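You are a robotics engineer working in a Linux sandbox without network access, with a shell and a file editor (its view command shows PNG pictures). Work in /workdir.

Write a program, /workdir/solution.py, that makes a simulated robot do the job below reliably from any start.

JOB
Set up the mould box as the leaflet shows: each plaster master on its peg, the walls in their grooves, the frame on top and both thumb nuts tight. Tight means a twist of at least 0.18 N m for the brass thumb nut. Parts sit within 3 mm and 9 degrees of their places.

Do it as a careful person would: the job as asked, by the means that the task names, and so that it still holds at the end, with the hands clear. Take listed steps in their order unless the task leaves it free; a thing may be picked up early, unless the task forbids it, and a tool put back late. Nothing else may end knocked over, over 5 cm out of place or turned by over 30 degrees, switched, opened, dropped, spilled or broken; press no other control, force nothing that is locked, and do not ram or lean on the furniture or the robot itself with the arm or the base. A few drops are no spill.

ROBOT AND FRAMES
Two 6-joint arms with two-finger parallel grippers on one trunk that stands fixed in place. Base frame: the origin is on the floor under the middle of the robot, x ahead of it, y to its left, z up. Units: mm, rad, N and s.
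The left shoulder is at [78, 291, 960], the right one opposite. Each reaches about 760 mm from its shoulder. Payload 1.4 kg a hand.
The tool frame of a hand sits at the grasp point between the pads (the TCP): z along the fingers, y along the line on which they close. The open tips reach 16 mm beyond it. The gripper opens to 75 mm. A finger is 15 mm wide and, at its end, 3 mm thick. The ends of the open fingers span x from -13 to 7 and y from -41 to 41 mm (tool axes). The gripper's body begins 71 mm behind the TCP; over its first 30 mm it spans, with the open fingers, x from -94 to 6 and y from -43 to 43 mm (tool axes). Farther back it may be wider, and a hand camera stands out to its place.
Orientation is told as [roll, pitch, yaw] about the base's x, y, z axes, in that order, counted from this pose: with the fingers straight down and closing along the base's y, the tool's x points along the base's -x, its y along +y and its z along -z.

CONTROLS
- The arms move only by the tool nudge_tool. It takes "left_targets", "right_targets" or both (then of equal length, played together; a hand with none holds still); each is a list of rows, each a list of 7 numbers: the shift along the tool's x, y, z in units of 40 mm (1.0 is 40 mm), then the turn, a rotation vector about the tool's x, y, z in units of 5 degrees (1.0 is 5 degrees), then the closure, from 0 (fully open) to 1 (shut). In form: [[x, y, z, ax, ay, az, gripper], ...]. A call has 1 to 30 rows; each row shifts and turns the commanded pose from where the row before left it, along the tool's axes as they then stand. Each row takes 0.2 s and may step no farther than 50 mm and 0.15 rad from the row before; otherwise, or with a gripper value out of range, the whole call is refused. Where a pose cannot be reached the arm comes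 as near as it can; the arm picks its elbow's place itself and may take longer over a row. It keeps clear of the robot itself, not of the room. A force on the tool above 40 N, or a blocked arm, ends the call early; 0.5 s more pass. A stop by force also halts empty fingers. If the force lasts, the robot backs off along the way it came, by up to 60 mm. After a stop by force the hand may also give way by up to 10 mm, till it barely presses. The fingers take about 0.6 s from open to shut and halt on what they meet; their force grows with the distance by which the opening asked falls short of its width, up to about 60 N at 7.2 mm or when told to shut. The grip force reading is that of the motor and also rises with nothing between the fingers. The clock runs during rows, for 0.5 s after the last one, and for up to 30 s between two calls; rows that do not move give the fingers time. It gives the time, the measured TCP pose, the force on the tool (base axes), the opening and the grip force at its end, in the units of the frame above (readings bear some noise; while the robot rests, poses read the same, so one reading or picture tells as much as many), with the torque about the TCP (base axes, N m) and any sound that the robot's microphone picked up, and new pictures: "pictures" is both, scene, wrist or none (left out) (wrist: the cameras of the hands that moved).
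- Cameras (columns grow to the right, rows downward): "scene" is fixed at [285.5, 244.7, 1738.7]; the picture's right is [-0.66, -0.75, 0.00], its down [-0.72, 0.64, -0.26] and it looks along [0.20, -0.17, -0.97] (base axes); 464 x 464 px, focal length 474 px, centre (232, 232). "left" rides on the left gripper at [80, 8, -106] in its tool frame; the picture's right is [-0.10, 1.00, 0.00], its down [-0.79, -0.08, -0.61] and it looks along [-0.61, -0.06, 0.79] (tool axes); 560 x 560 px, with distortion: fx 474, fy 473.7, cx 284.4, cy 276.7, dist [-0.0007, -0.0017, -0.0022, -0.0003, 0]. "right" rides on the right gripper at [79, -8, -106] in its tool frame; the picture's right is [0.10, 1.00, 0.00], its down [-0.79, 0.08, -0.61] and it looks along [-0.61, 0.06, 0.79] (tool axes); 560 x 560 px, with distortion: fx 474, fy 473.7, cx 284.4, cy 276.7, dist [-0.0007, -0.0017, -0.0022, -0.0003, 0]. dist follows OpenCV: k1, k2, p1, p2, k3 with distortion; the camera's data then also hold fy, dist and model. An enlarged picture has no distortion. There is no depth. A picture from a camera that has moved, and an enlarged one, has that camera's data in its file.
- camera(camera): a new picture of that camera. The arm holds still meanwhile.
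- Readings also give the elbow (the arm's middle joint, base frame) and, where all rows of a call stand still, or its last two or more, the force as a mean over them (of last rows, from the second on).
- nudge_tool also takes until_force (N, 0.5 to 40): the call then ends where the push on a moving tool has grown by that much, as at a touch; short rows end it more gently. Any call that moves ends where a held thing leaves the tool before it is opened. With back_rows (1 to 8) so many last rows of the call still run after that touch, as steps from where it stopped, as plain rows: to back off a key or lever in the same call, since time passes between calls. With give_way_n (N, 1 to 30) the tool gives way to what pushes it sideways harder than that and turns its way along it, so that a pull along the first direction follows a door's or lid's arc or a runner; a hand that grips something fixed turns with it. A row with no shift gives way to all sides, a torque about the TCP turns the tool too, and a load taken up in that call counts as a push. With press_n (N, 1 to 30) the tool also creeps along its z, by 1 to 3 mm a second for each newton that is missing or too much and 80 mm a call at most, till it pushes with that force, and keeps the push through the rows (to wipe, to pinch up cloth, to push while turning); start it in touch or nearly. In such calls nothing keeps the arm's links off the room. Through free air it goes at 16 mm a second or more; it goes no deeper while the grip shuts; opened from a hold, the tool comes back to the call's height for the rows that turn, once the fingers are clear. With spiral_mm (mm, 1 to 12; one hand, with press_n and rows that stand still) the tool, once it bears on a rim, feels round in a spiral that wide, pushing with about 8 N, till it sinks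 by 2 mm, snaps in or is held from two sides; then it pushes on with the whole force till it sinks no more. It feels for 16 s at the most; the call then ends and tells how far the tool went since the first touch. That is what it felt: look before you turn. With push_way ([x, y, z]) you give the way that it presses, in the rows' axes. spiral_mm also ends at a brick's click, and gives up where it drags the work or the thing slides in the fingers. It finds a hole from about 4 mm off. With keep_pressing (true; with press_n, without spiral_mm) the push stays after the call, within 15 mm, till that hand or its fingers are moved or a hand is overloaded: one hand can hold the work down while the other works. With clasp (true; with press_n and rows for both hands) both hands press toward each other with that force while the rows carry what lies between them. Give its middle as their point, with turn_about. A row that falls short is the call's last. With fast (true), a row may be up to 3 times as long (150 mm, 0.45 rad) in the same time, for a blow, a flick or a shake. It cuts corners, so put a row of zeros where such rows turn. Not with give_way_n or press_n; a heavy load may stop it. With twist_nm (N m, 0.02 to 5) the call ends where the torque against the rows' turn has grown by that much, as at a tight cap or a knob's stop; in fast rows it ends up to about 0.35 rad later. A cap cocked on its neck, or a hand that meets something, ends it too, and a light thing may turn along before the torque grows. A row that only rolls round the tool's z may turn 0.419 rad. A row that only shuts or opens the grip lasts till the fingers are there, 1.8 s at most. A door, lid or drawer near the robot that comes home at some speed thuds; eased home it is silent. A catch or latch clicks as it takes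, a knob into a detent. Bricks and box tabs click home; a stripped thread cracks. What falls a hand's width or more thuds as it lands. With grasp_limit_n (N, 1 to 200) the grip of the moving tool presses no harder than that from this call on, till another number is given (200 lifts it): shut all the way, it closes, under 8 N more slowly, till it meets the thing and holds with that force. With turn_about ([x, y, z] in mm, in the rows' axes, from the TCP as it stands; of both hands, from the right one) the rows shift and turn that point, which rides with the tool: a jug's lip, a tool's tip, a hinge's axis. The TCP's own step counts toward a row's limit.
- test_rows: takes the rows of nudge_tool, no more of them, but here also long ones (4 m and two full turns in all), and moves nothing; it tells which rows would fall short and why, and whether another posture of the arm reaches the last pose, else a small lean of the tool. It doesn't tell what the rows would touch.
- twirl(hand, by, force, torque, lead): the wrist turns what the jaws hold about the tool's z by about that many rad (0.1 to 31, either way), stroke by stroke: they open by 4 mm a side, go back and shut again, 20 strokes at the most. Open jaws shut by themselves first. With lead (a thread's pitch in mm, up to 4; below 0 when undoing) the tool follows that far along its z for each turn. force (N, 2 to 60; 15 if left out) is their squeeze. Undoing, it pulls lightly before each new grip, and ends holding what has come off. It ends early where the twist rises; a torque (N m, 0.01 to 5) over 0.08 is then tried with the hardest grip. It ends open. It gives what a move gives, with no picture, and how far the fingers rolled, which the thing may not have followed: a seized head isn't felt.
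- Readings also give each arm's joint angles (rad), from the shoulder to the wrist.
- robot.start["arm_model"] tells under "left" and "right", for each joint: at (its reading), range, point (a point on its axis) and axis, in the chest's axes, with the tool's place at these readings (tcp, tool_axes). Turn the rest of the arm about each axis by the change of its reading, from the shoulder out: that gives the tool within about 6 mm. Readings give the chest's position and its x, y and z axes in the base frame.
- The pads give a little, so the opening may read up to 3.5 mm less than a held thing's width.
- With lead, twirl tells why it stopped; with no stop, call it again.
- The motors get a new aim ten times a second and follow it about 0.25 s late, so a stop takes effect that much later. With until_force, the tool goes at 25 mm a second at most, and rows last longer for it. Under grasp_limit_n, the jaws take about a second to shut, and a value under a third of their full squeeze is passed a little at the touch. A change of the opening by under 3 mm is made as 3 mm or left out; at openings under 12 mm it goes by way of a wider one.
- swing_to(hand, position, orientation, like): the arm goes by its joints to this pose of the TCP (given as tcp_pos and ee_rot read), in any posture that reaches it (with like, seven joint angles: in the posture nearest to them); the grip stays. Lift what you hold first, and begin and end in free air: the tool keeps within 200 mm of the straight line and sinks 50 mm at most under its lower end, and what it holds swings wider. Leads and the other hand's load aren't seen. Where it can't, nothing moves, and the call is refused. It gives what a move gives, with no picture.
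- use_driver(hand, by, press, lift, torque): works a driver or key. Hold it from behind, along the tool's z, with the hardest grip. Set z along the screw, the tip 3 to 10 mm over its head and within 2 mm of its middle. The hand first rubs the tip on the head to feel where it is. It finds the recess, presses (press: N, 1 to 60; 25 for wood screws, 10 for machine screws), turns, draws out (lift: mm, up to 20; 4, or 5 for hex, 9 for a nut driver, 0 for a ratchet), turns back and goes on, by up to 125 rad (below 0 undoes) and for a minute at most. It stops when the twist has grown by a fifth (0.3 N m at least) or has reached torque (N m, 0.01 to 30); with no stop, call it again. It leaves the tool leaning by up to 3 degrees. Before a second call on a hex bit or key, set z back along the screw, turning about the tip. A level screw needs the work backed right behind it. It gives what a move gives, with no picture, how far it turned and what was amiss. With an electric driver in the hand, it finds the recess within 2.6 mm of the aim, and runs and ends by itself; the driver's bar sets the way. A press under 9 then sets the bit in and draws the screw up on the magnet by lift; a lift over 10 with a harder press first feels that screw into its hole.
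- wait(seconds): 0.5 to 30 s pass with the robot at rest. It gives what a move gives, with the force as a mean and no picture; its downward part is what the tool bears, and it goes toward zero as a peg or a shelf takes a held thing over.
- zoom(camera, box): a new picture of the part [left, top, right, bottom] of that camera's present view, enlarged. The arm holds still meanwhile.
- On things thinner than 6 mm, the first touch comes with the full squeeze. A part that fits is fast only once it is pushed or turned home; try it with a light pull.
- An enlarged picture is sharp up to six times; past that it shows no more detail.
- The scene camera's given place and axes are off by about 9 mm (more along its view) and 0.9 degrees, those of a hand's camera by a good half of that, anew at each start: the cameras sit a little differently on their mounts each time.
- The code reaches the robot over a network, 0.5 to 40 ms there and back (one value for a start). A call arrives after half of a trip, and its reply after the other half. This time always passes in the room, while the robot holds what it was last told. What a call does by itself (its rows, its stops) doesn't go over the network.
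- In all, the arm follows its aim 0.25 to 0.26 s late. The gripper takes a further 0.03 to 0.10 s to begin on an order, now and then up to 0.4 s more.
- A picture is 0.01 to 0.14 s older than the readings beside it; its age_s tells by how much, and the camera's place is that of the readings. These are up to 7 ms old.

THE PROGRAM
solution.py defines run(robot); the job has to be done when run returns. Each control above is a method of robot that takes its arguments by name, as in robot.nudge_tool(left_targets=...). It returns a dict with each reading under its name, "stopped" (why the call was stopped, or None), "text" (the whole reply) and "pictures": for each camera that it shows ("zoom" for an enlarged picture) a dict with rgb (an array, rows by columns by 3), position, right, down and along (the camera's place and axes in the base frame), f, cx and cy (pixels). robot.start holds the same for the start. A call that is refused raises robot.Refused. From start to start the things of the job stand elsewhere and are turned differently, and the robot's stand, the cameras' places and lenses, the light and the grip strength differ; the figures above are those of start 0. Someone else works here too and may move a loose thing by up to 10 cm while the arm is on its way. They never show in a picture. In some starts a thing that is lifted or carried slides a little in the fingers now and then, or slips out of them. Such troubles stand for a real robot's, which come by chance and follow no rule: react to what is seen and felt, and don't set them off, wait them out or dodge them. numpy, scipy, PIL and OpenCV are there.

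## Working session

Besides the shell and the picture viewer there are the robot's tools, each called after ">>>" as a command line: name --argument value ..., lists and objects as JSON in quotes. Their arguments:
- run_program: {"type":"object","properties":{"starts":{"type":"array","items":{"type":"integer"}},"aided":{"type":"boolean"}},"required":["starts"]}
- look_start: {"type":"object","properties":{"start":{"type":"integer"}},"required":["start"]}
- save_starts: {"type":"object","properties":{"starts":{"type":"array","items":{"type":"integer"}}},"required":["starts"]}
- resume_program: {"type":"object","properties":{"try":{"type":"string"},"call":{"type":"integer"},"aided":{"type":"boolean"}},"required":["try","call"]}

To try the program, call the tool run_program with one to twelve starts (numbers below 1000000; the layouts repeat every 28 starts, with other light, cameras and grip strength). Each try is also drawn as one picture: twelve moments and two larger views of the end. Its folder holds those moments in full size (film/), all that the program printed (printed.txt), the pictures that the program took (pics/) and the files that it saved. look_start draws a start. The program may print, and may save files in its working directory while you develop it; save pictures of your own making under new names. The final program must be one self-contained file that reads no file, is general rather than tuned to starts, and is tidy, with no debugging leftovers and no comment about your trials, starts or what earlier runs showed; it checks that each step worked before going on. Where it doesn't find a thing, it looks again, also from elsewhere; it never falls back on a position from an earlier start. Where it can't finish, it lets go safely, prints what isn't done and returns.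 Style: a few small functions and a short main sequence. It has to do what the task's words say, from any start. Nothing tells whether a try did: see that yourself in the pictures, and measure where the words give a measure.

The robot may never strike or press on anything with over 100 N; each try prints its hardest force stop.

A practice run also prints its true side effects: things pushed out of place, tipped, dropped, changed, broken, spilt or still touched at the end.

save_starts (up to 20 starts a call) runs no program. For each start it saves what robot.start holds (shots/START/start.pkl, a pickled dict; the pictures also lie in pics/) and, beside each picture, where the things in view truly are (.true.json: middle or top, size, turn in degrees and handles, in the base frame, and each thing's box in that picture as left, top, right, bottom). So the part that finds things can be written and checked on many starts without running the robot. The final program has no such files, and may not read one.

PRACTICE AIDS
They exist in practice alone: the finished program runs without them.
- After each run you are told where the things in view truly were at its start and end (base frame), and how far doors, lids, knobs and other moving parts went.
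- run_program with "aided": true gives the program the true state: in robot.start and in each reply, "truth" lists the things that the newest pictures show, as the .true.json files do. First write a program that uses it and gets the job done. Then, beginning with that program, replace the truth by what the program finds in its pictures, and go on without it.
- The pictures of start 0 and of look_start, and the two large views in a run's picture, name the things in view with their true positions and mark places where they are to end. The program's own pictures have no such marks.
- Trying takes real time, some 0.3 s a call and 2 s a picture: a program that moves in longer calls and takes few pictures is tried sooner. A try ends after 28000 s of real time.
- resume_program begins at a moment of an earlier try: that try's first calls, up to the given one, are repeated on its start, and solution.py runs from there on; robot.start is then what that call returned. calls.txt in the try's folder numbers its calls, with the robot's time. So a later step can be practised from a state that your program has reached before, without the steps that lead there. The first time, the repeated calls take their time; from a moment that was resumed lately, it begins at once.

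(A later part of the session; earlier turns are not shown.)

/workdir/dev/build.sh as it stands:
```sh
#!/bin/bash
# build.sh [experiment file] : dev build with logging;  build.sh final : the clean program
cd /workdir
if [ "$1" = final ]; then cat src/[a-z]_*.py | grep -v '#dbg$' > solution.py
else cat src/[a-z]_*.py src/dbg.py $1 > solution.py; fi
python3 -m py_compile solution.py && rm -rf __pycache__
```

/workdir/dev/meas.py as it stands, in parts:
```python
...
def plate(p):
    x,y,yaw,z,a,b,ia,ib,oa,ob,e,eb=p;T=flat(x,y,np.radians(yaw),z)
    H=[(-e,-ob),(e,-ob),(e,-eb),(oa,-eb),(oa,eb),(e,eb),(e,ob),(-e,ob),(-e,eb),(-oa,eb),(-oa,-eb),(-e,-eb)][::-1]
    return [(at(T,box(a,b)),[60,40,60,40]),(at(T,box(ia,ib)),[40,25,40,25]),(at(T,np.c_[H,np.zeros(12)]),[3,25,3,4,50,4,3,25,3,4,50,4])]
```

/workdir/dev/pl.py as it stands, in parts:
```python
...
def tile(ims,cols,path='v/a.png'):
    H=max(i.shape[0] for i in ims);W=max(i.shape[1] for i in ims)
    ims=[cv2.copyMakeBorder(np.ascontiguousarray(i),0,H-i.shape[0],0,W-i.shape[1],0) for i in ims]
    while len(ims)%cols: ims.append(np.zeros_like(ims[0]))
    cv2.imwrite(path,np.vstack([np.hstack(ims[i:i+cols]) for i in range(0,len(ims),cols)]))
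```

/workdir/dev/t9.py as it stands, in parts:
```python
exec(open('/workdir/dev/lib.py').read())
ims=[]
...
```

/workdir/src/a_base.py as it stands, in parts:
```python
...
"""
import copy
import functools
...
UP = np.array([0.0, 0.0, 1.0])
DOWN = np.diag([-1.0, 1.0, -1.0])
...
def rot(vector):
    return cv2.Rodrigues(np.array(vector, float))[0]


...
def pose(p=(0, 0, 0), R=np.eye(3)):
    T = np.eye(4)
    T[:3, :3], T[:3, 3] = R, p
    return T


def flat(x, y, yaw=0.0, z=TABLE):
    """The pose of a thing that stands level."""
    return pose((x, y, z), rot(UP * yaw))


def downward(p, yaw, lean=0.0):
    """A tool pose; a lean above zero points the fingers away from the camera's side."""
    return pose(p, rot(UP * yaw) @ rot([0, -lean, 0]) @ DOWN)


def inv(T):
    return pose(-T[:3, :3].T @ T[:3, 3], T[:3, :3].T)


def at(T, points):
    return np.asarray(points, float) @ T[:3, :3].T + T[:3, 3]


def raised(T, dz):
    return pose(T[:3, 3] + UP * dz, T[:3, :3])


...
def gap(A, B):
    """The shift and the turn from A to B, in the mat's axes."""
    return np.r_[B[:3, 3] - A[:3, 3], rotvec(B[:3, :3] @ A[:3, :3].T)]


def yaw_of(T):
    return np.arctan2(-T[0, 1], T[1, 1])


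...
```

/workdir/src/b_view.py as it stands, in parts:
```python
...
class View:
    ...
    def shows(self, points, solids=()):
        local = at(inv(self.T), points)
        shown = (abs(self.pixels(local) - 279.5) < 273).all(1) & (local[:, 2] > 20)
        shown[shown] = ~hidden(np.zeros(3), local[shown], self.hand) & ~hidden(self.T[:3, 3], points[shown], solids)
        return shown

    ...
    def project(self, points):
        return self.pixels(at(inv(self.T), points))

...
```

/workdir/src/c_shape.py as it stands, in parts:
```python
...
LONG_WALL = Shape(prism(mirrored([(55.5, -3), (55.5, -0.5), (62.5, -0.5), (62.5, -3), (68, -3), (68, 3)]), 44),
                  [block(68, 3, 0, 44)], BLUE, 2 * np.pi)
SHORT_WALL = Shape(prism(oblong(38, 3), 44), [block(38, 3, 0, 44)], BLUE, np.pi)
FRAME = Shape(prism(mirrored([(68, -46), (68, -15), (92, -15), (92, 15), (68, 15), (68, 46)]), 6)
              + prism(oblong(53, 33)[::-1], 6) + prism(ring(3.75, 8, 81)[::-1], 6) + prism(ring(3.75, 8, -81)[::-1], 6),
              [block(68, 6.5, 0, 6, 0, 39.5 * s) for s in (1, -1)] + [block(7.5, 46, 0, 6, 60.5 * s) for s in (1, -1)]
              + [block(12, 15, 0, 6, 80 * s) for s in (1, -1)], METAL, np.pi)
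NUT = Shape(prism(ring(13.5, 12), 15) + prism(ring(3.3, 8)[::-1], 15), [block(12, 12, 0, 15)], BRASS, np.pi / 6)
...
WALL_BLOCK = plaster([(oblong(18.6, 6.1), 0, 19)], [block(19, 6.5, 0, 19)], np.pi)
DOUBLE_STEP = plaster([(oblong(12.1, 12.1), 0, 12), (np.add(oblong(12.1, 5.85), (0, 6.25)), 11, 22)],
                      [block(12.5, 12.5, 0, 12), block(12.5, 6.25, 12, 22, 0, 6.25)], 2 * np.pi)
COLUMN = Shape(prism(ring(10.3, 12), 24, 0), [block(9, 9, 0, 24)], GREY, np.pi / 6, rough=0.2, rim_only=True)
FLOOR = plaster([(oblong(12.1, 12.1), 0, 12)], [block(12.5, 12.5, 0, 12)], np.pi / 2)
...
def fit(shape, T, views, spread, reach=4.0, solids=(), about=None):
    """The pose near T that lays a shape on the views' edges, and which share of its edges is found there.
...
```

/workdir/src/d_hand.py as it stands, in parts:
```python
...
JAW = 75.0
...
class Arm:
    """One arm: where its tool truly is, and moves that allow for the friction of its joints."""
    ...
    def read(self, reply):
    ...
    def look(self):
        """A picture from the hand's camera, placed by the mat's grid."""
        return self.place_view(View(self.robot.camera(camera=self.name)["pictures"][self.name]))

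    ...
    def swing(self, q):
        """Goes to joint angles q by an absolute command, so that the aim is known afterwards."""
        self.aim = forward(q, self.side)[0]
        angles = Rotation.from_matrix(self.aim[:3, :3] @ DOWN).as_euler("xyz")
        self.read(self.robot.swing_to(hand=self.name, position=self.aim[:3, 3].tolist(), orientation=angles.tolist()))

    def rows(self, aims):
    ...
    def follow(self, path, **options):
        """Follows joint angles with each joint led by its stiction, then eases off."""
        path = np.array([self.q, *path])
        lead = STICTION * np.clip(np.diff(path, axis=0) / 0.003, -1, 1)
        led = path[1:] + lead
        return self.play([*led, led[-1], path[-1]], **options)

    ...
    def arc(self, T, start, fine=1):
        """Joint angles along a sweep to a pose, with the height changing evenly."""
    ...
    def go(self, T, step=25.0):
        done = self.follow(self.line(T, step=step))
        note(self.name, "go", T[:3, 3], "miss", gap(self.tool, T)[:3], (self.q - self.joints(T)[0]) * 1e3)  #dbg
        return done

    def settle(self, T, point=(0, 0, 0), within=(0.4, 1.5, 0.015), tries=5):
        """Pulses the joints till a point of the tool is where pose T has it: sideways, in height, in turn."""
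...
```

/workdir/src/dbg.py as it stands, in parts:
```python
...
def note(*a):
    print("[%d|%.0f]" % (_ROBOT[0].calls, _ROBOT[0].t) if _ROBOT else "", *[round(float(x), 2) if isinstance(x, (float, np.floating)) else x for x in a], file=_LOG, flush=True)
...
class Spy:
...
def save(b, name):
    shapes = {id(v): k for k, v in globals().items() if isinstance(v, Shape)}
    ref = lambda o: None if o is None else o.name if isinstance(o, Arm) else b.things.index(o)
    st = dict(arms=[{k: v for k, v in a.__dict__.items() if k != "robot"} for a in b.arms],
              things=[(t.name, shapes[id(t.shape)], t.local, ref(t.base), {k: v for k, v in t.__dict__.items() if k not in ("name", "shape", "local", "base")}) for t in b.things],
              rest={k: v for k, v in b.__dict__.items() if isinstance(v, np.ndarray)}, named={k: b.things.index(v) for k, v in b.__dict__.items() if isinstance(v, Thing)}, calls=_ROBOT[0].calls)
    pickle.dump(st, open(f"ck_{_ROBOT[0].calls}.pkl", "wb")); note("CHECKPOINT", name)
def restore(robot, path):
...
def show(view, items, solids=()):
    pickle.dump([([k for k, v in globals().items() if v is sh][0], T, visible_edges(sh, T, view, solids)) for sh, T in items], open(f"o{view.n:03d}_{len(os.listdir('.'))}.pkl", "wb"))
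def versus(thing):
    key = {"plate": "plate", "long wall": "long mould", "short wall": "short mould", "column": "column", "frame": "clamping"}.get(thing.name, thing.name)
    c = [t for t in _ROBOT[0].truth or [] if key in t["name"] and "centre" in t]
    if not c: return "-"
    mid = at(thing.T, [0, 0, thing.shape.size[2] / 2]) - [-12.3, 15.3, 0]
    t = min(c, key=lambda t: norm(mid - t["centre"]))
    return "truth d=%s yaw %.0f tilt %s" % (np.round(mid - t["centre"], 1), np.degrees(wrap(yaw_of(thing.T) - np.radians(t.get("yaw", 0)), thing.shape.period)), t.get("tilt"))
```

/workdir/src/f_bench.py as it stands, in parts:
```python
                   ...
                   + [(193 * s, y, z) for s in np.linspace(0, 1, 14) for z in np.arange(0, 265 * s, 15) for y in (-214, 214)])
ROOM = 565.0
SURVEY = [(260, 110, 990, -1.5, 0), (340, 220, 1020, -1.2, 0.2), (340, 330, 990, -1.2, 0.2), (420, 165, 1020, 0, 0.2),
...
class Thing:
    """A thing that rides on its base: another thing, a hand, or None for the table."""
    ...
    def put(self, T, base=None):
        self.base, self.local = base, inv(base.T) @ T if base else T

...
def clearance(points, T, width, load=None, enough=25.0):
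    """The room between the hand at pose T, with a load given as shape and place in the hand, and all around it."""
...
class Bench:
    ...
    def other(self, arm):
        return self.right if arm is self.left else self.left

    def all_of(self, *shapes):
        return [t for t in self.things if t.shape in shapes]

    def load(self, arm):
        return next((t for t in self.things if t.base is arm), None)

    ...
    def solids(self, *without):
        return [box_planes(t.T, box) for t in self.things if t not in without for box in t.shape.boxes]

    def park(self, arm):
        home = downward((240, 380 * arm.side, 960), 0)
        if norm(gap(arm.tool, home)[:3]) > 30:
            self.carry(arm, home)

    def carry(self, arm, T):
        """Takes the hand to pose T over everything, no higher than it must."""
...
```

```bash
cd /workdir; cat > src/g_plan.py <<'EOF'
# ---------------------------------------------------------------- grips and plans

Grip = collections.namedtuple("Grip", "T width cost")
TIPS = np.array([(6, 0, 16), (-5, 0, 16), (-11, 0, 10), (-19, 0, 0)])
PAD = np.array([-1, 0, 10])
WIDE, NARROW = 18, 8


def grip(point, yaw, width, lean=0.0, tilt=0.0, cost=0.0):
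    """A tool pose on a thing: the pads' middle is over the point and their lowest corner is at its height."""
    R = rot(UP * yaw) @ rot([tilt, 0, 0]) @ rot([0, -lean, 0]) @ DOWN
    p = np.r_[point[:2] - (R @ PAD)[:2], point[2] - (TIPS @ R[2]).min()]
    return Grip(pose(p, R), width, cost + 2 * abs(lean) + 6 * abs(tilt))


def small_grips(sides, low, high, leans):
    return [grip((0, 0, z), yaw, width, lean, cost=cost + (z > low)) for yaw, width, cost in sides
            for lean in leans for z in ({low, high} if lean > 0.6 else {low})]


def all_grips(leans):
    """For each shape, its grips apart from those that its symmetry gives."""
    quarter = np.pi / 2
    return {WALL_BLOCK: small_grips([(0, 13, 0), (quarter, 38, 0.5)], 4, 8, leans),
            DOUBLE_STEP: small_grips([(k * quarter, 25, 0.3 * (1 - k % 2)) for k in range(4)], 3, 4, leans),
            COLUMN: small_grips([(0, 21, 0)], 6, 12, leans),
            FLOOR: small_grips([(0, 25, 0)], 3, 4, leans),
            NUT: small_grips([(0, 26, 0)], 5, 7, leans),
            LONG_WALL: [grip((20 * s, 0, 27), quarter * (1 + s), 6) for s in (1, -1)],
            SHORT_WALL: [grip((8, 0, 29), np.pi, 6)],
            FRAME: [grip((0, 39.5, -2), 0, 13), grip((0, 39.5, -2), np.pi, 13)]}


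UPRIGHT_GRIPS = all_grips([0])
LEANING_GRIPS = all_grips([0, -0.25, 0.25, 0.45, 0.62, 0.72, 0.8, 0.87, 0.94])


def turns(shape):
    """The turns that leave a shape as it is."""
    return [flat(0, 0, turn, 0) for turn in np.arange(0, 2 * np.pi - 0.01, shape.period)]


def effort(arm, T, width, points):
    """What it costs to come down to a pose: more near the end of the reach and near other things."""
    slack = arm.slack(T)
    slack = min(slack, arm.slack(raised(T, 50)) + 6) if slack > 0 else slack
    if slack <= 0:
        return np.inf
    room = min(clearance(points, raised(T, dz), width, enough=12) for dz in (0, 25, 60))
    return 3 * np.exp(-slack / 10) + 8 * np.exp(-room / 3) if room > 1.5 else np.inf


def easiest(arm, shape, T, held, width, points):
    """The cost and the pose of the like-looking turn of pose T that is easiest for a grip."""
    return min(((effort(arm, T @ turn @ held, width, points), T @ turn) for turn in turns(shape)), key=lambda o: o[0])


def ways(bench, thing, T, grips, extra):
    """The cost, arm, grip and pose for each way to hold a thing at pose T with the jaws open by extra."""
    points = bench.points(thing)
    for arm, g in itertools.product(bench.arms, grips[thing.shape]):
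        cost, U = easiest(arm, thing.shape, T, g.T, g.width + extra, points)
        yield cost + g.cost, arm, g, U


def direct_plan(bench, thing, start, goal):
    """The cheapest way to take a thing from start to goal in one grip: cost, arm, grip, start pose."""
    picks, places = (ways(bench, thing, T, UPRIGHT_GRIPS, extra) for T, extra in ((start, WIDE), (goal, NARROW)))
    return min(((pick[0] + place[0], *pick[1:]) for pick, place in zip(picks, places)), key=lambda o: o[0])
EOF
cat > src/h_skills.py <<'EOF'
# ---------------------------------------------------------------- seeing from near by

IN_HAND = (1.0, 0.5, 2.0, 0.008, 0.04, 0.015)


def levelled(T, z):
    return flat(*T[:2, 3], yaw_of(T), z)


def sight(bench, view, thing, reach=4.0, spread=(5, 5, 0, 0, 0, 0.1)):
    """Corrects a standing thing's pose by a view and tells how well it shows."""
    T, score = fit(thing.shape, thing.T, [view], spread, reach, bench.solids(thing))
    note("  sight", thing.name, "moved", gap(thing.T, T)[:3], np.degrees(gap(thing.T, T)[3:]), "score", score, versus(Thing(thing.name, thing.shape, T)))  #dbg
    show(view, [(thing.shape, T)], bench.solids(thing))  #dbg
    if score > 0.3:
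        thing.put(T, thing.base)
    return score


def sight_load(bench, view, arm, reach=3.0):
    """Corrects the pose of the thing in the hand."""
    thing = bench.load(arm)
    T, score = fit(thing.shape, thing.T, [view], IN_HAND, reach, bench.solids(thing), about=arm.tool @ pose(PAD))
    note("  in hand", thing.name, "moved", gap(thing.local, inv(arm.tool) @ T)[:3], np.degrees(gap(thing.local, inv(arm.tool) @ T)[3:]), "score", score, "width", arm.width, versus(Thing(thing.name, thing.shape, T)))  #dbg
    show(view, [(thing.shape, T)], bench.solids(thing))  #dbg
    if score > 0.3:
        thing.put(T, arm)
    return score


# ---------------------------------------------------------------- picking and placing

def pick(bench, arm, thing, g, force=20):
    """Takes a thing and lifts it a little."""
    bench.park(bench.other(arm))
    arm.grip(JAW)
    bench.carry(arm, raised(thing.T @ g.T, 55))
    sight(bench, arm.look(), thing, 6)
    arm.closure = 1 - (g.width + WIDE) / JAW
    arm.go(raised(thing.T @ g.T, 10))
    arm.settle(raised(thing.T @ g.T, 10), PAD, (2.0, 4.0, 0.03))
    sight(bench, arm.look(), thing, 3)
    arm.go(raised(thing.T @ g.T, 1))
    arm.settle(thing.T @ g.T, PAD, (1.2, 1.2, 0.025))
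    arm.grip(0, grasp_limit_n=force)
    sight(bench, arm.look(), thing, 3)
    thing.put(thing.T, arm)
    note("  held at", thing.local[:3, 3], "planned", inv(g.T)[:3, 3])  #dbg
    arm.go(raised(arm.tool, 20))
    sight_load(bench, arm.look(), arm)


def let_go(bench, arm, base=None):
    thing = bench.load(arm)
    thing.put(thing.T, base)
    arm.grip(arm.width + NARROW + 1)
    arm.go(raised(arm.tool, 40))


def hover(bench, arm, seat, height, within=None):
    """Brings the load to a height over its seat on the plate, by what the camera shows of both."""
    thing = bench.load(arm)
    goal = raised(bench.plate.T @ seat, height) @ inv(thing.local)
    arm.go(goal)
    if within:
        arm.settle(goal, thing.local[:3, 3], within)
    view = arm.look()
    sight(bench, view, bench.plate, 3)
    sight_load(bench, view, arm, 2)
    miss = gap(thing.T, raised(bench.plate.T @ seat, height))
    note("  hover miss", miss[:3], np.degrees(miss[3:]))  #dbg
    return miss


def over_seat(bench, thing, seat):
    return (inv(bench.plate.T @ seat) @ thing.T)[:3, 3]


def set_on_peg(bench, arm, seat):
    thing = bench.load(arm)
    seat = inv(bench.plate.T) @ easiest(arm, thing.shape, bench.plate.T @ seat, inv(thing.local), arm.width + NARROW, bench.points(thing))[1]
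    bench.carry(arm, raised(bench.plate.T @ seat @ inv(thing.local), 40))
    hover(bench, arm, seat, 40)
    hover(bench, arm, seat, 13)
    goal = bench.plate.T @ seat @ inv(thing.local)
    arm.settle(raised(goal, 8.5), thing.local[:3, 3], (0.7, 1.5, 0.02))
    arm.go(raised(goal, -3), step=4)
    note("  after descent", over_seat(bench, thing, seat))  #dbg
    view = arm.look()
    sight(bench, view, bench.plate, 3)
    sight_load(bench, view, arm, 2)
    note("  seen", over_seat(bench, thing, seat))  #dbg
    let_go(bench, arm, bench.plate)
    sight(bench, arm.look(), thing, 3, (2, 2, 2, 0.02, 0.02, 0.1))
    note("  left at", over_seat(bench, thing, seat))  #dbg
EOF
sed -i 's/^import copy$/import collections\nimport copy/' src/a_base.py
sed -i 's/^ROOM = 565.0/ROOM = 640.0/' src/f_bench.py
cat > dev/e9.py <<'EOF'
SEATS={WALL_BLOCK:flat(-26,17,0,14),DOUBLE_STEP:flat(28,15,0,14),COLUMN:flat(24,-19,0,14),FLOOR:flat(-28,-16,0,14)}
def run(robot):
    robot=Spy(robot);b=restore(robot,'/workdir/runs/014_start%s/ck_43.pkl'%os.getcwd().split('start')[-1].split('_')[0])
    for sh,seat in SEATS.items():
        t,=b.all_of(sh);cost,arm,g,T=direct_plan(b,t,t.T,b.plate.T@seat);note('PLAN',t.name,cost,arm.name)
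        if cost>20: continue
        t.put(T);pick(b,arm,t,g);set_on_peg(b,arm,seat);save(b,t.name)
EOF
dev/build.sh dev/e9.py
```

```text
(no output)
```

>>> resume_program --try "014_start26" --call 43 --aided true

```text
start 26: the program ran to its end; ended at 185 s after 83 calls; force stops 1, the hardest at 40 N; side effects: none; picture: runs/015_start26/film.png
truly, at the start (base frame, mm): grooved mould plate middle [392.0, 133.0, 776.0], turned -157.0 degrees; wall block master middle [361.0, 365.0, 749.0], turned -132.0 degrees; double step master middle [340.0, 3.0, 751.0], turned 18.0 degrees; fluted column master middle [248.0, 39.0, 752.0], turned 74.0 degrees; floor square master middle [413.0, -88.0, 746.0], turned 4.0 degrees; long mould wall middle [564.0, 322.0, 767.0], turned -82.0 degrees; short mould wall middle [480.0, 310.0, 767.0], turned -82.0 degrees; long mould wall middle [522.0, 316.0, 767.0], turned -82.0 degrees; short mould wall middle [439.0, 304.0, 767.0], turned -82.0 degrees; clamping frame middle [523.0, -140.0, 757.0], turned -76.0 degrees; brass thumb nut middle [335.0, -116.0, 747.0], turned -64.0 degrees; brass thumb nut middle [340.0, -189.0, 747.0], turned 108.0 degrees; ribbed parts rest middle [523.0, -140.0, 747.0], turned -76.0 degrees; slotted parts holder middle [501.0, 313.0, 749.0], turned -82.0 degrees
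truly, at the end (base frame, mm): grooved mould plate middle [392.0, 132.0, 776.0], turned -157.0 degrees; wall block master middle [422.0, 127.0, 763.0], turned -157.0 degrees; double step master middle [372.0, 107.0, 765.0], turned -157.0 degrees; fluted column master middle [362.0, 140.0, 766.0], turned 122.0 degrees; floor square master middle [413.0, -88.0, 746.0], turned 4.0 degrees; long mould wall middle [564.0, 322.0, 767.0], turned -82.0 degrees; short mould wall middle [480.0, 310.0, 767.0], turned -82.0 degrees; long mould wall middle [522.0, 316.0, 767.0], turned -82.0 degrees; short mould wall middle [439.0, 304.0, 767.0], turned -82.0 degrees; clamping frame middle [523.0, -140.0, 757.0], turned -76.0 degrees; brass thumb nut middle [335.0, -116.0, 747.0], turned -64.0 degrees; brass thumb nut middle [340.0, -189.0, 747.0], turned 108.0 degrees; slotted parts holder middle [501.0, 313.0, 749.0], turned -82.0 degrees; ribbed parts rest middle [523.0, -140.0, 747.0], turned -76.0 degrees; leaflet middle [754.0, 161.0, 873.0], turned -95.0 degrees
```

```bash
cd /workdir; cut -c1-250 runs/015_start26/log.txt | sed 's/  */ /g'
```

```text
[43|82] PLAN wall block 3.26 left
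[44|82] left grip 75.0 -> 75.0 0.0
[44|82] left carry [239.99 379.64 962.74] [347.46 381.36 815. ] height 815.0 room 25.0
[46|86] left VIEW 0 grid (718, 0.92) innov [-0.04 -1.71 2.79] [0.23 0.1 0.04] at tcp [-0.19 -1.23 2.47]
[46|86] sight wall block moved [-0.11 -0.34 0. ] [ 0. 0. -0.03] score 0.95 truth d=[-0.6 0. 0.5] yaw -0 tilt 0
[47|87] left go [347.35 381.02 770. ] miss [ 3.06 -0.73 4.31] [-3.34 15.81 -2.48 3.96 -0.59 -1.77]
[48|88] pulse [ 3.23 -0.71 4.32 0. -0.02 -0. ] want [ 3.04 -12.78 0. -1.92 0. 0. ] got [ 4.53 -21.99 -0.7 -4.18 0.61 -0.87]
[49|89] pulse [-2.72 0.04 -2.4 -0. 0.01 0. ] want [0. 7.58 0. 4.22 1.62 2.12] got [-0.72 11.74 1.04 7.16 1.69 0.7 ]
[50|89] left VIEW 1 grid (581, 0.92) innov [-0.3 0.19 0.97] [ 0.06 -0.04 -0.04] at tcp [-0.27 0.27 0.95]
[50|89] sight wall block moved [0.08 0.01 0. ] [0. 0. 0.11] score 0.94 truth d=[-0.5 0.1 0.5] yaw -0 tilt 0
[51|91] left go [347.43 381.02 761. ] miss [2.85 1.14 2.86] [ 1.16 7.06 4.08 -0.01 -3.4 -2.73]
[52|92] pulse [ 2.96 1.18 1.87 0. -0.01 0. ] want [ 0. 0. -9.68 3.66 5.3 2.47] got [ 0.11 0.07 -6.82 6.68 4.5 1.59]
[53|93] pulse [ 1.86 0.38 0.52 0. -0.01 0. ] want [ 0. 0. 0. -7.25 1.56 0. ] got [-1.44 0.24 0.22 -6.9 0.77 -0.39]
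[54|95] left grip 0 -> 37.8 17.2
[55|95] left VIEW 2 grid (592, 0.92) innov [-0.26 0.24 0.22] [-0.08 0.06 0.1 ] at tcp [-0.27 0.18 0.23]
[55|95] sight wall block moved [ 0.14 -0.13 0. ] [0. 0. 0.38] score 0.86 truth d=[-0.4 -0.1 -0.5] yaw 0 tilt 0
[55|95] held at [-1.75 0.18 19.47] planned [-1. 0. 20.]
[56|96] left go [347. 381.23 779.48] miss [-3.01 -0.46 -4.54] [ -0.73 -13.27 -2.7 1.36 -0.42 0.46]
[57|96] left VIEW 3 grid (619, 0.93) innov [ 0.38 -0.07 -0.69] [ 0.01 -0.14 -0.08] at tcp [ 0.58 -0.13 -0.56]
[57|96] in hand wall block moved [-0.17 -0. 0.18] [ 0. -0.48 -0.02] score 0.82 width 37.8 truth d=[-0.6 0.2 -0.7] yaw 0 tilt 1
[57|96] left carry [350.59 381.56 783.45] [408.16 144.19 813.67] height 855.45 room 23.83
[59|102] left go [408.16 144.19 813.67] miss [ 1.41 -0.32 1.15] [ 0.92 -0.42 6.21 -2.25 0.22 1.16]
[60|102] left VIEW 4 grid (362, 0.79) innov [ 1.16 1.36 -1.54] [ 0.61 -0.08 -0.12] at tcp [ 1.17 2.48 -2.26]
[60|102] sight plate moved [-0.05 -0.08 0. ] [ 0. 0. -0.01] score 0.92 truth d=[-1.4 -0.1 0. ] yaw -0 tilt 0
[60|102] in hand wall block moved [-0.19 -0. -0.69] [ 0. 0.1 -0.01] score 0.58 width 37.8 truth d=[-1. 0.1 -0.3] yaw -0 tilt 1
[60|102] hover miss [ 0.15 -2.94 2.75] [-0.82 -0.13 0.09]
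[61|104] left go [408.02 144.32 785.99] miss [1.91 0.06 3.68] [ 1.6 8.83 0.63 0.06 -2.24 -2.27]
[62|104] left VIEW 5 grid (195, 0.51) innov [0.01 0.9 0.63] [0.07 0.17 0.14] at tcp [-0.15 1.09 0.47]
[62|104] sight plate moved [ 0.09 -0.09 0. ] [ 0. 0. -0.] score 0.89 truth d=[-1.3 -0.2 0. ] yaw -0 tilt 0
[62|104] in hand wall block moved [ 0.07 -0.01 0.93] [ 0. -0.57 0. ] score 0.83 width 37.8 truth d=[-0.1 -0.4 -0.7] yaw -0 tilt 1
[62|104] hover miss [ 2.44 -1.28 4.15] [ 0.32 -0.5 0.08]
[63|105] pulse [ 2.44 -1.28 -0.35 0.01 -0.01 0. ] want [ 2.24 0. 0. -10.55 5.64 2.13] got [ 3.78 -0.35 0.07 -14.43 3.29 1.59]
[64|106] pulse [-0.42 1.43 -0.02 0.01 0.01 0. ] want [0. 0. 0. 4.13 5.66 0. ] got [1.42 0.41 0.25 6.18 5.9 0.6 ]
[65|107] pulse [ 0.88 0.2 -0.2 0. 0. 0. ] want [ 0. 0. 0. -2.74 3.43 2.02] got [ 0.44 -0.59 -0.09 -6.78 4.87 5.22]
[66|108] pulse [-0.92 0.58 -0.34 0. 0.01 -0. ] want [0. 0. 0. 4.27 0. 0. ] got [ 0.19 0.35 -0.28 4.67 -0.68 0.2 ]
[67|110] left go [408.23 143.97 770.93] miss [ 0.31 0.18 -2.37] [ 1.36 -3.82 -2.62 7.55 2.06 2.04]
[67|110] after descent [ 0.33 0. -0.64]
[68|110] left VIEW 6 NOGRID (87, 0.25) innov [0. 0. 0.] [0. 0. 0.] at tcp [-0. 0. -0.]
[68|110] sight plate moved [-0.37 0.14 0. ] [0. 0. 0.03] score 0.88 truth d=[-1.7 -0.1 0. ] yaw -0 tilt 0
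[68|110] in hand wall block moved [ 0.04 -0.01 0.06] [-0.01 0.01 0.03] score 0.52 width 37.8 truth d=[-1.1 0.1 -1.2] yaw -0 tilt 1
[68|110] seen [ 0.06 0.25 -0.7 ]
[69|111] left grip 46.8 -> 46.8 0.0
[70|112] left go [408.18 143.53 813.31] miss [-3.52 1.92 -5.05] [-0.01 -9.33 -6.99 -2. -0.24 -0.45]
[71|112] left VIEW 7 grid (417, 0.86) innov [ 0.42 -0.07 -0.58] [-0.11 -0.12 0.01] at tcp [ 0.66 -0.27 -0.39]
[71|112] sight wall block moved [ 0.65 -1.77 1.29] [0.16 0.15 0.07] score 0.65 truth d=[-0.4 -1.7 1.1] yaw -0 tilt 0
[71|112] left at [0.16 2.13 0.59]
[71|112] CHECKPOINT wall block
[71|112] PLAN double step 6.51 left
[72|114] left grip 75.0 -> 74.8 0.1
[72|114] left carry [412.35 141.33 817.89] [327.37 19.22 814. ] height 814.0 room 11.0
[74|119] left VIEW 8 grid (624, 0.92) innov [-1.74 1.04 -0.97] [ 0.32 -0.01 -0.01] at tcp [-1.72 1.65 -1.1 ]
[74|119] sight double step moved [-0.14 -0.35 0. ] [0. 0. 0.6] score 0.78 truth d=[-1.4 0.3 0. ] yaw -0 tilt 0
[75|121] TEXT nudge_tool stopped in row 4 (left hand): the force on the tool passed its limit at 40 N (the readings are from after the stop); the commanded pose is now the measured one ['stops so far: 1, the hardest at 40 N', 'stopped in row 4 (le
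[75|121] STOP stopped in row 4 (left hand): the force on the tool passed its limit at 40 N (the readings are from after the stop); the commanded pose is now the measured one .189]
chest position: [0.1, 0.0, 960.1]
chest axes: [[1.0, 0.0, 0.0], [0.0, 1.0, 0.0], [0.0, 0.0, 1.0]]
stops so far: 1, the hardest at 40 N
stopped in row 4 (left hand): the force on the tool passed its limit at 40 N (the readings are from after the stop); the commanded pose is now the measured one
[76|121] TEXT swing_to None ['stops so far: 1, the hardest at 40 N']
[76|121] left go [327.23 18.88 769. ] miss [ 6.74 -6.56 -1.38] [ 5.25 -10.49 12.51 26.74 6.18 10.28]
[77|123] TEXT nudge_tool None ['stops so far: 1, the hardest at 40 N']
[77|123] pulse [ 6.87 -6.82 -1.39 -0.03 -0.01 -0. ] want [ -3.48 9.64 -16.02 -19.74 -2.57 -5.75] got [ -1.57 6.51 -12.73 -16.49 -0.41 -1.26]
[78|123] left VIEW 9 grid (521, 0.9) innov [-0.58 0.03 0.73] [ 0. -0.11 -0.14] at tcp [-0.42 0.22 0.58]
[78|123] sight double step moved [-0.05 -0.14 0. ] [0. 0. 0.55] score 0.75 truth d=[-1.5 0.1 0. ] yaw 0 tilt 0
[79|124] TEXT nudge_tool None ['stops so far: 1, the hardest at 40 N']
[79|124] left go [327.17 18.75 760. ] miss [2.15 0.76 2.2 ] [ 4.76 5.5 -0.18 -0.69 -1.14 3. ]
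[80|125] TEXT nudge_tool None ['stops so far: 1, the hardest at 40 N']
[80|125] pulse [ 2.19 0.73 1.2 -0. -0. 0. ] want [ 0. 0. 0. -3.45 11.98 0. ] got [ 1.13 -1.13 1.05 -9.73 11.61 -0.1 ]
[81|126] TEXT nudge_tool None ['stops so far: 1, the hardest at 40 N']
[81|126] pulse [-0.42 1.52 0.35 -0. 0.01 0. ] want [0. 0. 0. 5.6 0. 0. ] got [ 1. -0.45 0.59 4.51 0.21 -0.61]
[82|128] TEXT nudge_tool None ['stops so far: 1, the hardest at 40 N']
[82|128] left grip 0 -> 24.8 16.2
[83|128] left VIEW 10 grid (519, 0.89) innov [0.61 0.9 0.14] [-0.08 -0.06 0.11] at tcp [0.76 0.6 0.09]
[83|128] sight double step moved [ 0.1 -0.06 0. ] [0. 0. 0.26] score 0.78 truth d=[-1.4 0.1 0. ] yaw 0 tilt 0
[83|128] held at [-1.32 0.06 18.65] planned [-1. 0. 19.]
[84|130] TEXT nudge_tool None ['stops so far: 1, the hardest at 40 N']
[84|130] left go [327.4 18.73 778.66] miss [-1.49 0.9 -4.26] [-1.4 -9.69 -1.82 3.06 0. -0.82]
[85|130] left VIEW 11 grid (597, 0.89) innov [-0.36 -0.56 -0.15] [-0.02 0.02 -0.02] at tcp [-0.4 -0.56 -0.13]
[85|130] in hand double step moved [-0.14 -0.01 0.35] [-0.02 -0.14 -0.03] score 0.81 width 24.8 truth d=[-1.4 -0.5 -0.2] yaw 0 tilt 0
[85|130] left carry [328.49 17.27 782.79] [356.95 123.02 813.02] height 854.79 room 23.15
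[86|138] TEXT nudge_tool None ['stops so far: 1, the hardest at 40 N']
[87|139] TEXT nudge_tool None ['stops so far: 1, the hardest at 40 N']
[88|140] TEXT nudge_tool None ['stops so far: 1, the hardest at 40 N']
[88|140] left go [356.95 123.02 813.02] miss [ 0.71 0.26 -0.53] [ 1.9 -2.81 2.27 0.77 1.67 3.11]
[89|140] left VIEW 12 grid (507, 0.89) innov [-0.31 0.71 2.07] [-0.29 0.16 0.1 ] at tcp [-0.66 0.29 1.74]
[89|140] sight plate moved [ 0.49 -0.41 0. ] [0. 0. 0.33] score 0.92 truth d=[-1.2 0.5 0. ] yaw 0 tilt 0
[89|140] in hand double step moved [-0.07 -0.09 -0.29] [-0.01 -0.05 -0.03] score 0.44 width 24.8 truth d=[ 0.1 0.1 -0.4] yaw 0 tilt 0
[89|140] hover miss [ 1.95 -0.43 -2.55] [ 0.17 -0.09 0.13]
[90|142] TEXT nudge_tool None ['stops so far: 1, the hardest at 40 N']
[90|142] left go [357.49 122.55 785.74] miss [ 3.68 -1.36 2.71] [-0.34 4.01 7.75 1.62 -2.74 0.23]
[91|142] left VIEW 13 grid (372, 0.81) innov [-0.33 0.63 0.02] [-0.09 -0.09 -0.12] at tcp [-0.11 0.31 0.08]
[91|142] sight plate moved [0.01 0.12 0. ] [ 0. 0. -0.02] score 0.9 truth d=[-1.2 0.6 0. ] yaw 0 tilt 0
[91|142] in hand double step moved [-0.07 -0.07 0.13] [-0.01 -0.1 0.05] score 0.63 width 24.8 truth d=[0.2 0.3 0.2] yaw 0 tilt 1
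[91|142] hover miss [ 3.93 -1.54 2.77] [-0.14 -0.58 0.11]
[92|144] TEXT nudge_tool None ['stops so far: 1, the hardest at 40 N']
[92|144] pulse [ 3.93 -1.54 -1.73 -0. -0.01 0. ] want [ 0. 7.32 -7.59 -10.43 1.47 0. ] got [ -0.04 10.66 -7.64 -11.63 3.71 -0.3 ]
[93|146] TEXT nudge_tool None ['stops so far: 1, the hardest at 40 N']
[93|146] left go [357.44 122.73 769.87] miss [-0.53 -0.03 -2.67] [ 0.22 -3.19 -6.87 11.07 1.62 -2.75]
[93|146] after descent [-0.51 0.15 -0.33]
[94|146] left VIEW 14 grid (344, 0.79) innov [-0.06 -0.04 0.02] [0.12 0.04 0.07] at tcp [-0.18 0.28 0.02]
[94|146] sight plate moved [-0. -0.04 0. ] [ 0. 0. -0.02] score 0.9 truth d=[-1.2 0.6 0. ] yaw 0 tilt 0
[94|146] in hand double step moved [-0.09 -0.01 -0.14] [-0. -0.04 0.07] score 0.63 width 24.8 truth d=[-0.5 1.1 -0.2] yaw 0 tilt 0
[94|146] seen [-0.58 -0.23 -0.17]
[95|147] TEXT nudge_tool None ['stops so far: 1, the hardest at 40 N']
[95|147] left grip 33.8 -> 33.8 0.1
[96|149] TEXT nudge_tool None ['stops so far: 1, the hardest at 40 N']
[96|149] left go [359.73 121.8 812.22] miss [-2.87 1.06 -6.55] [ -0.43 -17.4 -1.12 -0.89 0.4 -1.02]
[97|149] left VIEW 15 grid (499, 0.92) innov [ 0.49 -0.68 -0.47] [-0.02 -0.05 0.09] at tcp [ 0.55 -0.59 -0.42]
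[97|149] sight double step moved [-0.18 -0.18 -0.1 ] [ 0.01 -0.04 0.32] score 0.63 truth d=[-0.7 1. -0.3] yaw 0 tilt 0
[97|149] left at [-0.34 -0.14 -0.27]
[97|149] CHECKPOINT double step
[97|149] PLAN column 1.23 left
[98|150] TEXT nudge_tool None ['stops so far: 1, the hardest at 40 N']
[98|150] left grip 75.0 -> 75.0 0.0
[98|150] left carry [363.16 119.97 818.2 ] [236.51 55.13 817. ] height 841.0 room 10.6
[99|157] TEXT nudge_tool None ['stops so far: 1, the hardest at 40 N']
[100|158] TEXT nudge_tool None ["left hand out of reach, approached as far as the arm can: row 4 (row 4: the arm would meet the robot's body; short by 4.0 mm and 0.0 rad)", 'stops so far: 1, the hardest at 40 N']
[100|158] STOP None t_joint angles: [-0.415, -0.059, 0.0, 1.957, 1.23, 1.531, -0.354]
right_elbow: [64.0, -301.9, 1224.1]
left joints allow a turn about the tool's z of: [0.873, -3.316]
chest position: [0.1, 0.0, 960.1]
chest axes: [[1.0, 0.0, 0.0], [0.0, 1.0, 0.0], [0.0, 0.0, 1.0]]
stops so far: 1, the hardest at 40 N
[101|159] TEXT swing_to None ['stops so far: 1, the hardest at 40 N']
[102|159] left VIEW 16 grid (457, 0.84) innov [ 0.27 0.67 -0.81] [ 0.26 -0.47 -0.07] at tcp [ 1.08 1.21 -1.45]
[102|159] sight column moved [-0.37 -0.2 0. ] [ 0. 0. -0.53] score 0.6 truth d=[-0.1 -0.2 0. ] yaw -14 tilt 0
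[103|161] TEXT nudge_tool None ["left hand out of reach, approached as far as the arm can: row 1 (row 1: the arm would meet the robot's body; short by 21.0 mm and 0.017 rad)", 'stops so far: 1, the hardest at 40 N']
[103|161] STOP None t_joint angles: [-0.415, -0.059, 0.0, 1.957, 1.23, 1.531, -0.354]
right_elbow: [64.0, -301.9, 1224.1]
left joints allow a turn about the tool's z of: [0.873, -3.316]
chest position: [0.1, 0.0, 960.1]
chest axes: [[1.0, 0.0, 0.0], [0.0, 1.0, 0.0], [0.0, 0.0, 1.0]]
stops so far: 1, the hardest at 40 N
[104|162] TEXT swing_to None ['stops so far: 1, the hardest at 40 N']
[104|162] left go [236.16 54.92 772. ] miss [ -0.06 -1.09 -40.36] [ -0.62 -93.47 -44.43 139.45 5.2 18.51]
[105|163] TEXT nudge_tool None ['stops so far: 1, the hardest at 40 N']
[105|163] pulse [ -0.12 -1.13 -40.36 -0. 0. -0.02] want [ 0. 93.84 8.99 -73.02 -6.88 -12.48] got [ 2.75 103.3 25.58 -73.43 -7.75 -5.91]
[106|164] TEXT nudge_tool None ['stops so far: 1, the hardest at 40 N']
[106|164] pulse [ 6.9 -8.37 -1.78 -0.05 -0.03 -0.01] want [ -2.62 0. -7.97 -29.49 1.75 -7.53] got [ -3.25 -0. -7.99 -27.72 1.4 -8.96]
[107|164] left VIEW 17 grid (413, 0.89) innov [1.09 0.56 0.36] [ 0.12 0.28 -0.01] at tcp [0.55 0.8 0.44]
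[107|164] sight column moved [ 1.64 -1.09 0. ] [ 0. 0. -0.06] score 0.12 truth d=[ 8.6 -6.3 0. ] yaw -12 tilt 0
[108|165] TEXT nudge_tool None ['stops so far: 1, the hardest at 40 N']
[108|165] left go [236.16 54.92 763. ] miss [ 2.97 -2.39 1.68] [3.89 3.33 4.81 4.4 0.5 2.1 ]
[109|166] TEXT nudge_tool None ['stops so far: 1, the hardest at 40 N']
[109|166] pulse [ 3.03 -2.5 0.68 -0.01 -0.01 0. ] want [ 0. 0. 0. -14.38 7.28 0. ] got [ 0.45 -0.31 1.03 -16.53 7.67 -1.52]
[110|168] TEXT nudge_tool None ['stops so far: 1, the hardest at 40 N']
[110|168] left grip 0 -> 20.0 15.8
[111|168] left VIEW 18 grid (436, 0.88) innov [ 0.46 0.3 -0.23] [-0.03 0.19 -0.08] at tcp [ 0. 0.31 -0.05]
[111|168] sight column moved [ 0.61 -0.08 0. ] [ 0. 0. -0.06] score 0.41 truth d=[-0.4 -1.3 0. ] yaw -10 tilt 0
[111|168] held at [-1.04 1.2 21.12] planned [-1. 0. 22.]
[112|170] TEXT nudge_tool None ['stops so far: 1, the hardest at 40 N']
[112|170] left go [235.69 55.44 781.12] miss [-0.99 1.89 -4.5 ] [ 0.23 -18.39 6.41 -6.04 -0.65 -1.23]
[113|170] left VIEW 19 grid (492, 0.89) innov [-0.09 -0.05 -0.13] [-0.04 -0.08 0.08] at tcp [ 0.16 -0.19 -0.14]
[113|170] in hand column moved [ 0.06 -0.11 0.09] [ 0.01 -0.03 -0.01] score 0.44 width 20.0 truth d=[-0.2 -0.4 -0.7] yaw -10 tilt 1
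[113|170] left carry [236.84 53.36 785.48] [347.58 156.23 815.21] height 845.48 room 12.15
[114|174] TEXT nudge_tool None ['stops so far: 1, the hardest at 40 N']
[115|175] TEXT nudge_tool None ['stops so far: 1, the hardest at 40 N']
[115|175] left go [347.58 156.23 815.21] miss [ 0.69 0.73 -0.09] [ 0.72 -0.89 0.65 0.33 -3.88 2.5 ]
[116|175] left VIEW 20 grid (525, 0.89) innov [ 0.48 -3.36 1.04] [-0.22 -0.09 -0.19] at tcp [ 0.4 -3.87 1.36]
[116|175] sight plate moved [-0.05 -0.15 0. ] [0. 0. 0.03] score 0.91 truth d=[-1.2 0.4 0. ] yaw 0 tilt 0
[116|175] in hand column moved [ 0.22 -0.14 0.25] [-0.02 -0.01 -0.01] score 0.44 width 20.0 truth d=[-0.2 1. -0.8] yaw -11 tilt 1
[116|175] hover miss [ 0.47 4.45 -1.21] [ 0.41 -0.01 0.11]
[117|177] TEXT nudge_tool None ['stops so far: 1, the hardest at 40 N']
[117|177] left go [347.76 155.92 788.47] miss [ 2.78 -2.4 3.9 ] [-1.89 7.41 7.67 -2.15 -0.89 -3.18]
[118|177] left VIEW 21 grid (401, 0.86) innov [0.27 1.5 0.05] [-0.06 -0.07 0.26] at tcp [0.73 1.5 0.16]
[118|177] sight plate moved [ 0.06 -0.06 0. ] [ 0. 0. -0.03] score 0.89 truth d=[-1.2 0.4 0. ] yaw 0 tilt 0
[118|177] in hand column moved [ 0.11 -0.02 0.25] [-0.02 -0.03 -0. ] score 0.51 width 20.0 truth d=[-0. 0.5 -1. ] yaw -11 tilt 1
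[118|177] hover miss [ 2.41 -4.15 4.01] [-0.25 -0.56 -0.22]
[119|178] TEXT nudge_tool None ['stops so far: 1, the hardest at 40 N']
[119|178] pulse [ 2.41 -4.15 -0.49 -0. -0.01 -0. ] want [ 6.61 0. 0. -15.33 0. 0. ] got [ 8.81 -0.24 0.71 -17.43 -0.54 -0.45]
[120|179] TEXT nudge_tool None ['stops so far: 1, the hardest at 40 N']
[120|179] pulse [0.18 0.92 0.2 0. 0. 0.01] want [0. 0. 0. 0. 5.69 5.61] got [ 1.19 0.42 -0.39 0.63 3.68 6.41]
[121|181] TEXT nudge_tool None ['stops so far: 1, the hardest at 40 N']
[121|181] pulse [0.36 0.79 0.16 0. 0.01 0. ] want [-2.32 0. 0. 0. 0. -0.77] got [-1.29 -0.02 -0.05 0.02 -0.7 -0.79]
[122|182] TEXT nudge_tool None ['stops so far: 1, the hardest at 40 N']
[122|182] left go [347.9 155.78 772.72] miss [-1.36 0.07 -6.87] [ 0.67 -16.91 -3.15 12.76 6.02 2.67]
[122|182] after descent [0.65 1.42 3.88]
[123|182] left VIEW 22 grid (369, 0.81) innov [-0.16 -1.02 0.47] [ 0.08 -0.06 -0.24] at tcp [-0.35 -0.98 0.4 ]
[123|182] sight plate moved [0.02 0.03 0. ] [0. 0. 0.04] score 0.89 truth d=[-1.1 0.4 0. ] yaw 0 tilt 0
[123|182] in hand column moved [-0.07 0.02 -0.03] [-0.02 -0.08 0. ] score 0.52 width 20.0 truth d=[ 0.4 0.3 -0.7] yaw -11 tilt 1
[123|182] seen [1.47 0.75 4.32]
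[124|184] TEXT nudge_tool None ['stops so far: 1, the hardest at 40 N']
[124|184] left grip 29.0 -> 29.2 0.1
[125|185] TEXT nudge_tool None ['stops so far: 1, the hardest at 40 N']
[125|185] left go [349.59 154.3 820.14] miss [-4.31 3.64 -5.14] [ 3.17 -9.5 -10.04 -2.84 1.59 -0.16]
[126|185] left VIEW 23 grid (484, 0.91) innov [ 0.57 0.51 -0.9 ] [-0.13 0.06 0.22] at tcp [ 0.75 0.38 -0.76]
[126|185] sight column moved [-1.82 2.05 -1.11] [-0.19 0.16 -0.08] score 0.61 truth d=[-1.4 1.4 3.2] yaw -9 tilt 0
[126|185] left at [-1.13 -0.12 3.21]
[126|185] CHECKPOINT column
[126|185] PLAN floor square inf left
```

```bash
cd /workdir; cat > dev/o.py <<'EOF'
# o.py run cols size n[:k[:which]] ... : views with the fitted edges; k = enlargement round fit number which
exec(open('/workdir/dev/lib.py').read())
R=glob.glob('/workdir/runs/'+sys.argv[1])[0];S=int(sys.argv[3]);ims=[]
for a in sys.argv[4:]:
    n,k,w=(a.split(':')+['1','-1'][len(a.split(':'))-1:])[:3];n,k,w=int(n),float(k),int(w);v=load(R,n)
    it=[x for f in sorted(glob.glob(f'{R}/o{n:03d}_*.pkl'),key=lambda f:int(f.split('_')[-1][:-4])) for x in pickle.load(open(f,'rb'))]
    P=[v.project(at(T,globals()[s].edges[m[:len(globals()[s].edges)] if len(m)==len(globals()[s].edges) else slice(None),0])) for s,T,m in it]
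    b=int(560/k);c=np.median(P[w],0) if P and len(P[w]) else np.array([280,200]);o=(c-b/2).astype(int).clip(0,560-b)
    im=cv2.resize(v.rgb[o[1]:o[1]+b,o[0]:o[0]+b,::-1],(S,S),interpolation=cv2.INTER_CUBIC if S>b else cv2.INTER_AREA)
    for j,p in enumerate(P):
        for q in (p-o+.5)*S/b-.5: cv2.circle(im,tuple((q*16).round().astype(int).tolist()),12,[(0,0,255),(0,255,0),(255,0,255),(0,255,255)][j%4],-1,cv2.LINE_AA,4)
    cv2.putText(im,str(n),(4,16),0,.55,(0,255,255),1);ims.append(im)
tile(ims,int(sys.argv[2]))
EOF
python3 dev/o.py 015_start26 4 400 8 9 13 16:4 18:3 21:3 23:3 5:2
```

```text
(no output)
```

View /workdir/v/a.png

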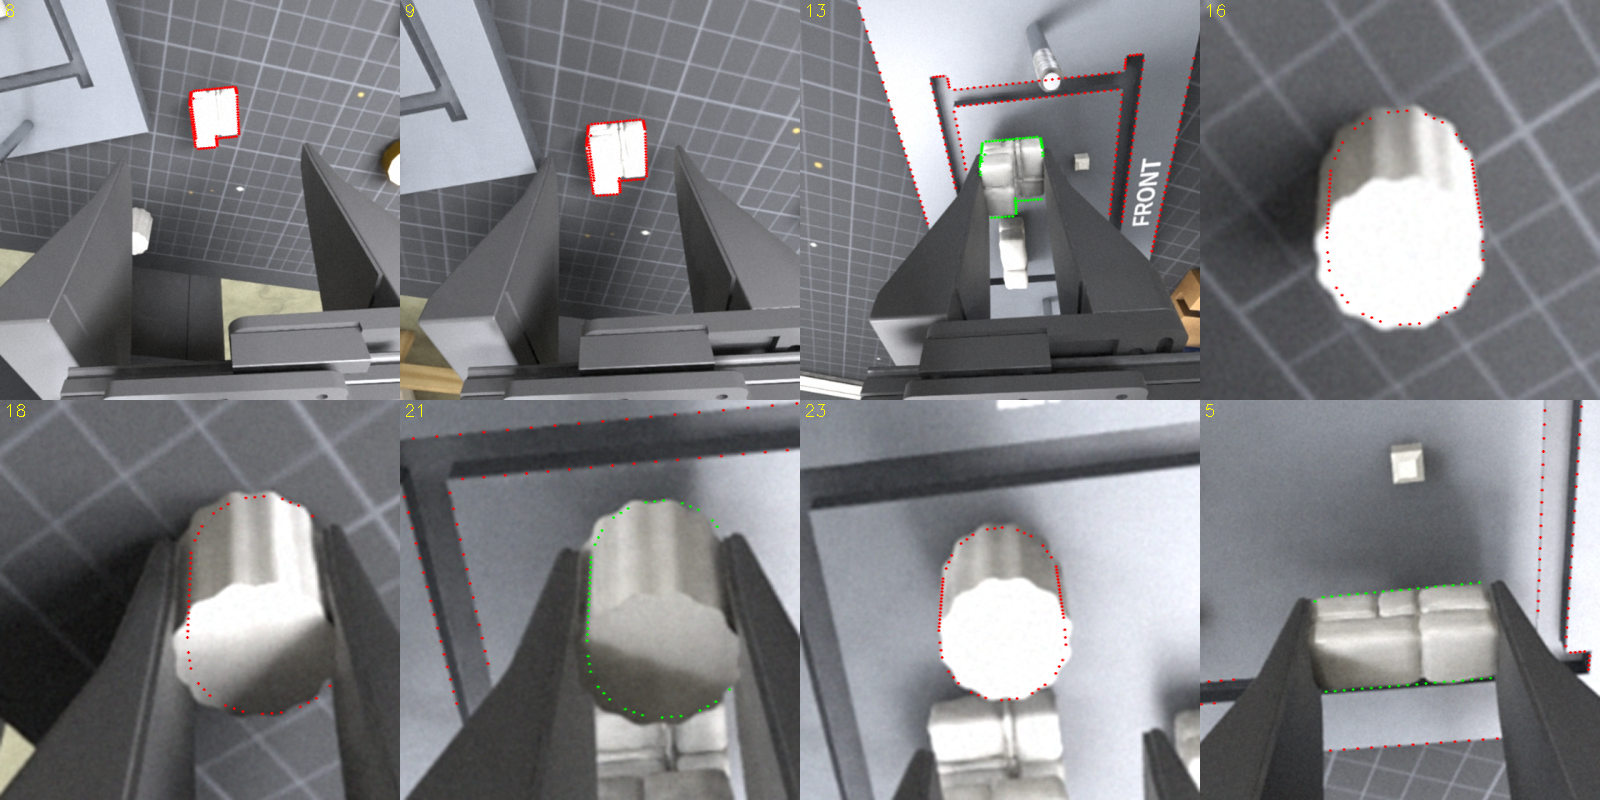

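```bash
cd /workdir; cat > dev/e10.py <<'EOF'
import re
def run(robot):
    robot=Spy(robot);L,R=Arm(robot,'left'),Arm(robot,'right')
    for a in (L,R): a.swing(a.q)
    R.follow(R.arc(downward((240,-380,960),0),R.tool));L.follow(L.arc(downward((340,150,900),0),L.tool));D=[]
    for z in (765,860):
      for y in (-60,0,60,130,200,280,380):
        for rel in (-1.9,-1.3,-.65,0,.65,1.3,1.9):
            cur=L.aim;rows=[];Ts=[]
            for x in range(340,130,-8):
                T=downward((x,y,z),np.arctan2(y-300,x-60)+rel);w=gap(cur,T);Rr=cur[:3,:3]
                rows.append([*(Rr.T@w[:3]/40).tolist(),*(np.degrees(Rr.T@w[3:])/5).tolist(),0.0]);cur=T;Ts.append(T)
            r=robot.robot.test_rows(left_targets=rows);D.append((z,y,rel,Ts,r['text']))
    pickle.dump(D,open('D.pkl','wb'))
EOF
dev/build.sh dev/e10.py
```

```text
(no output)
```

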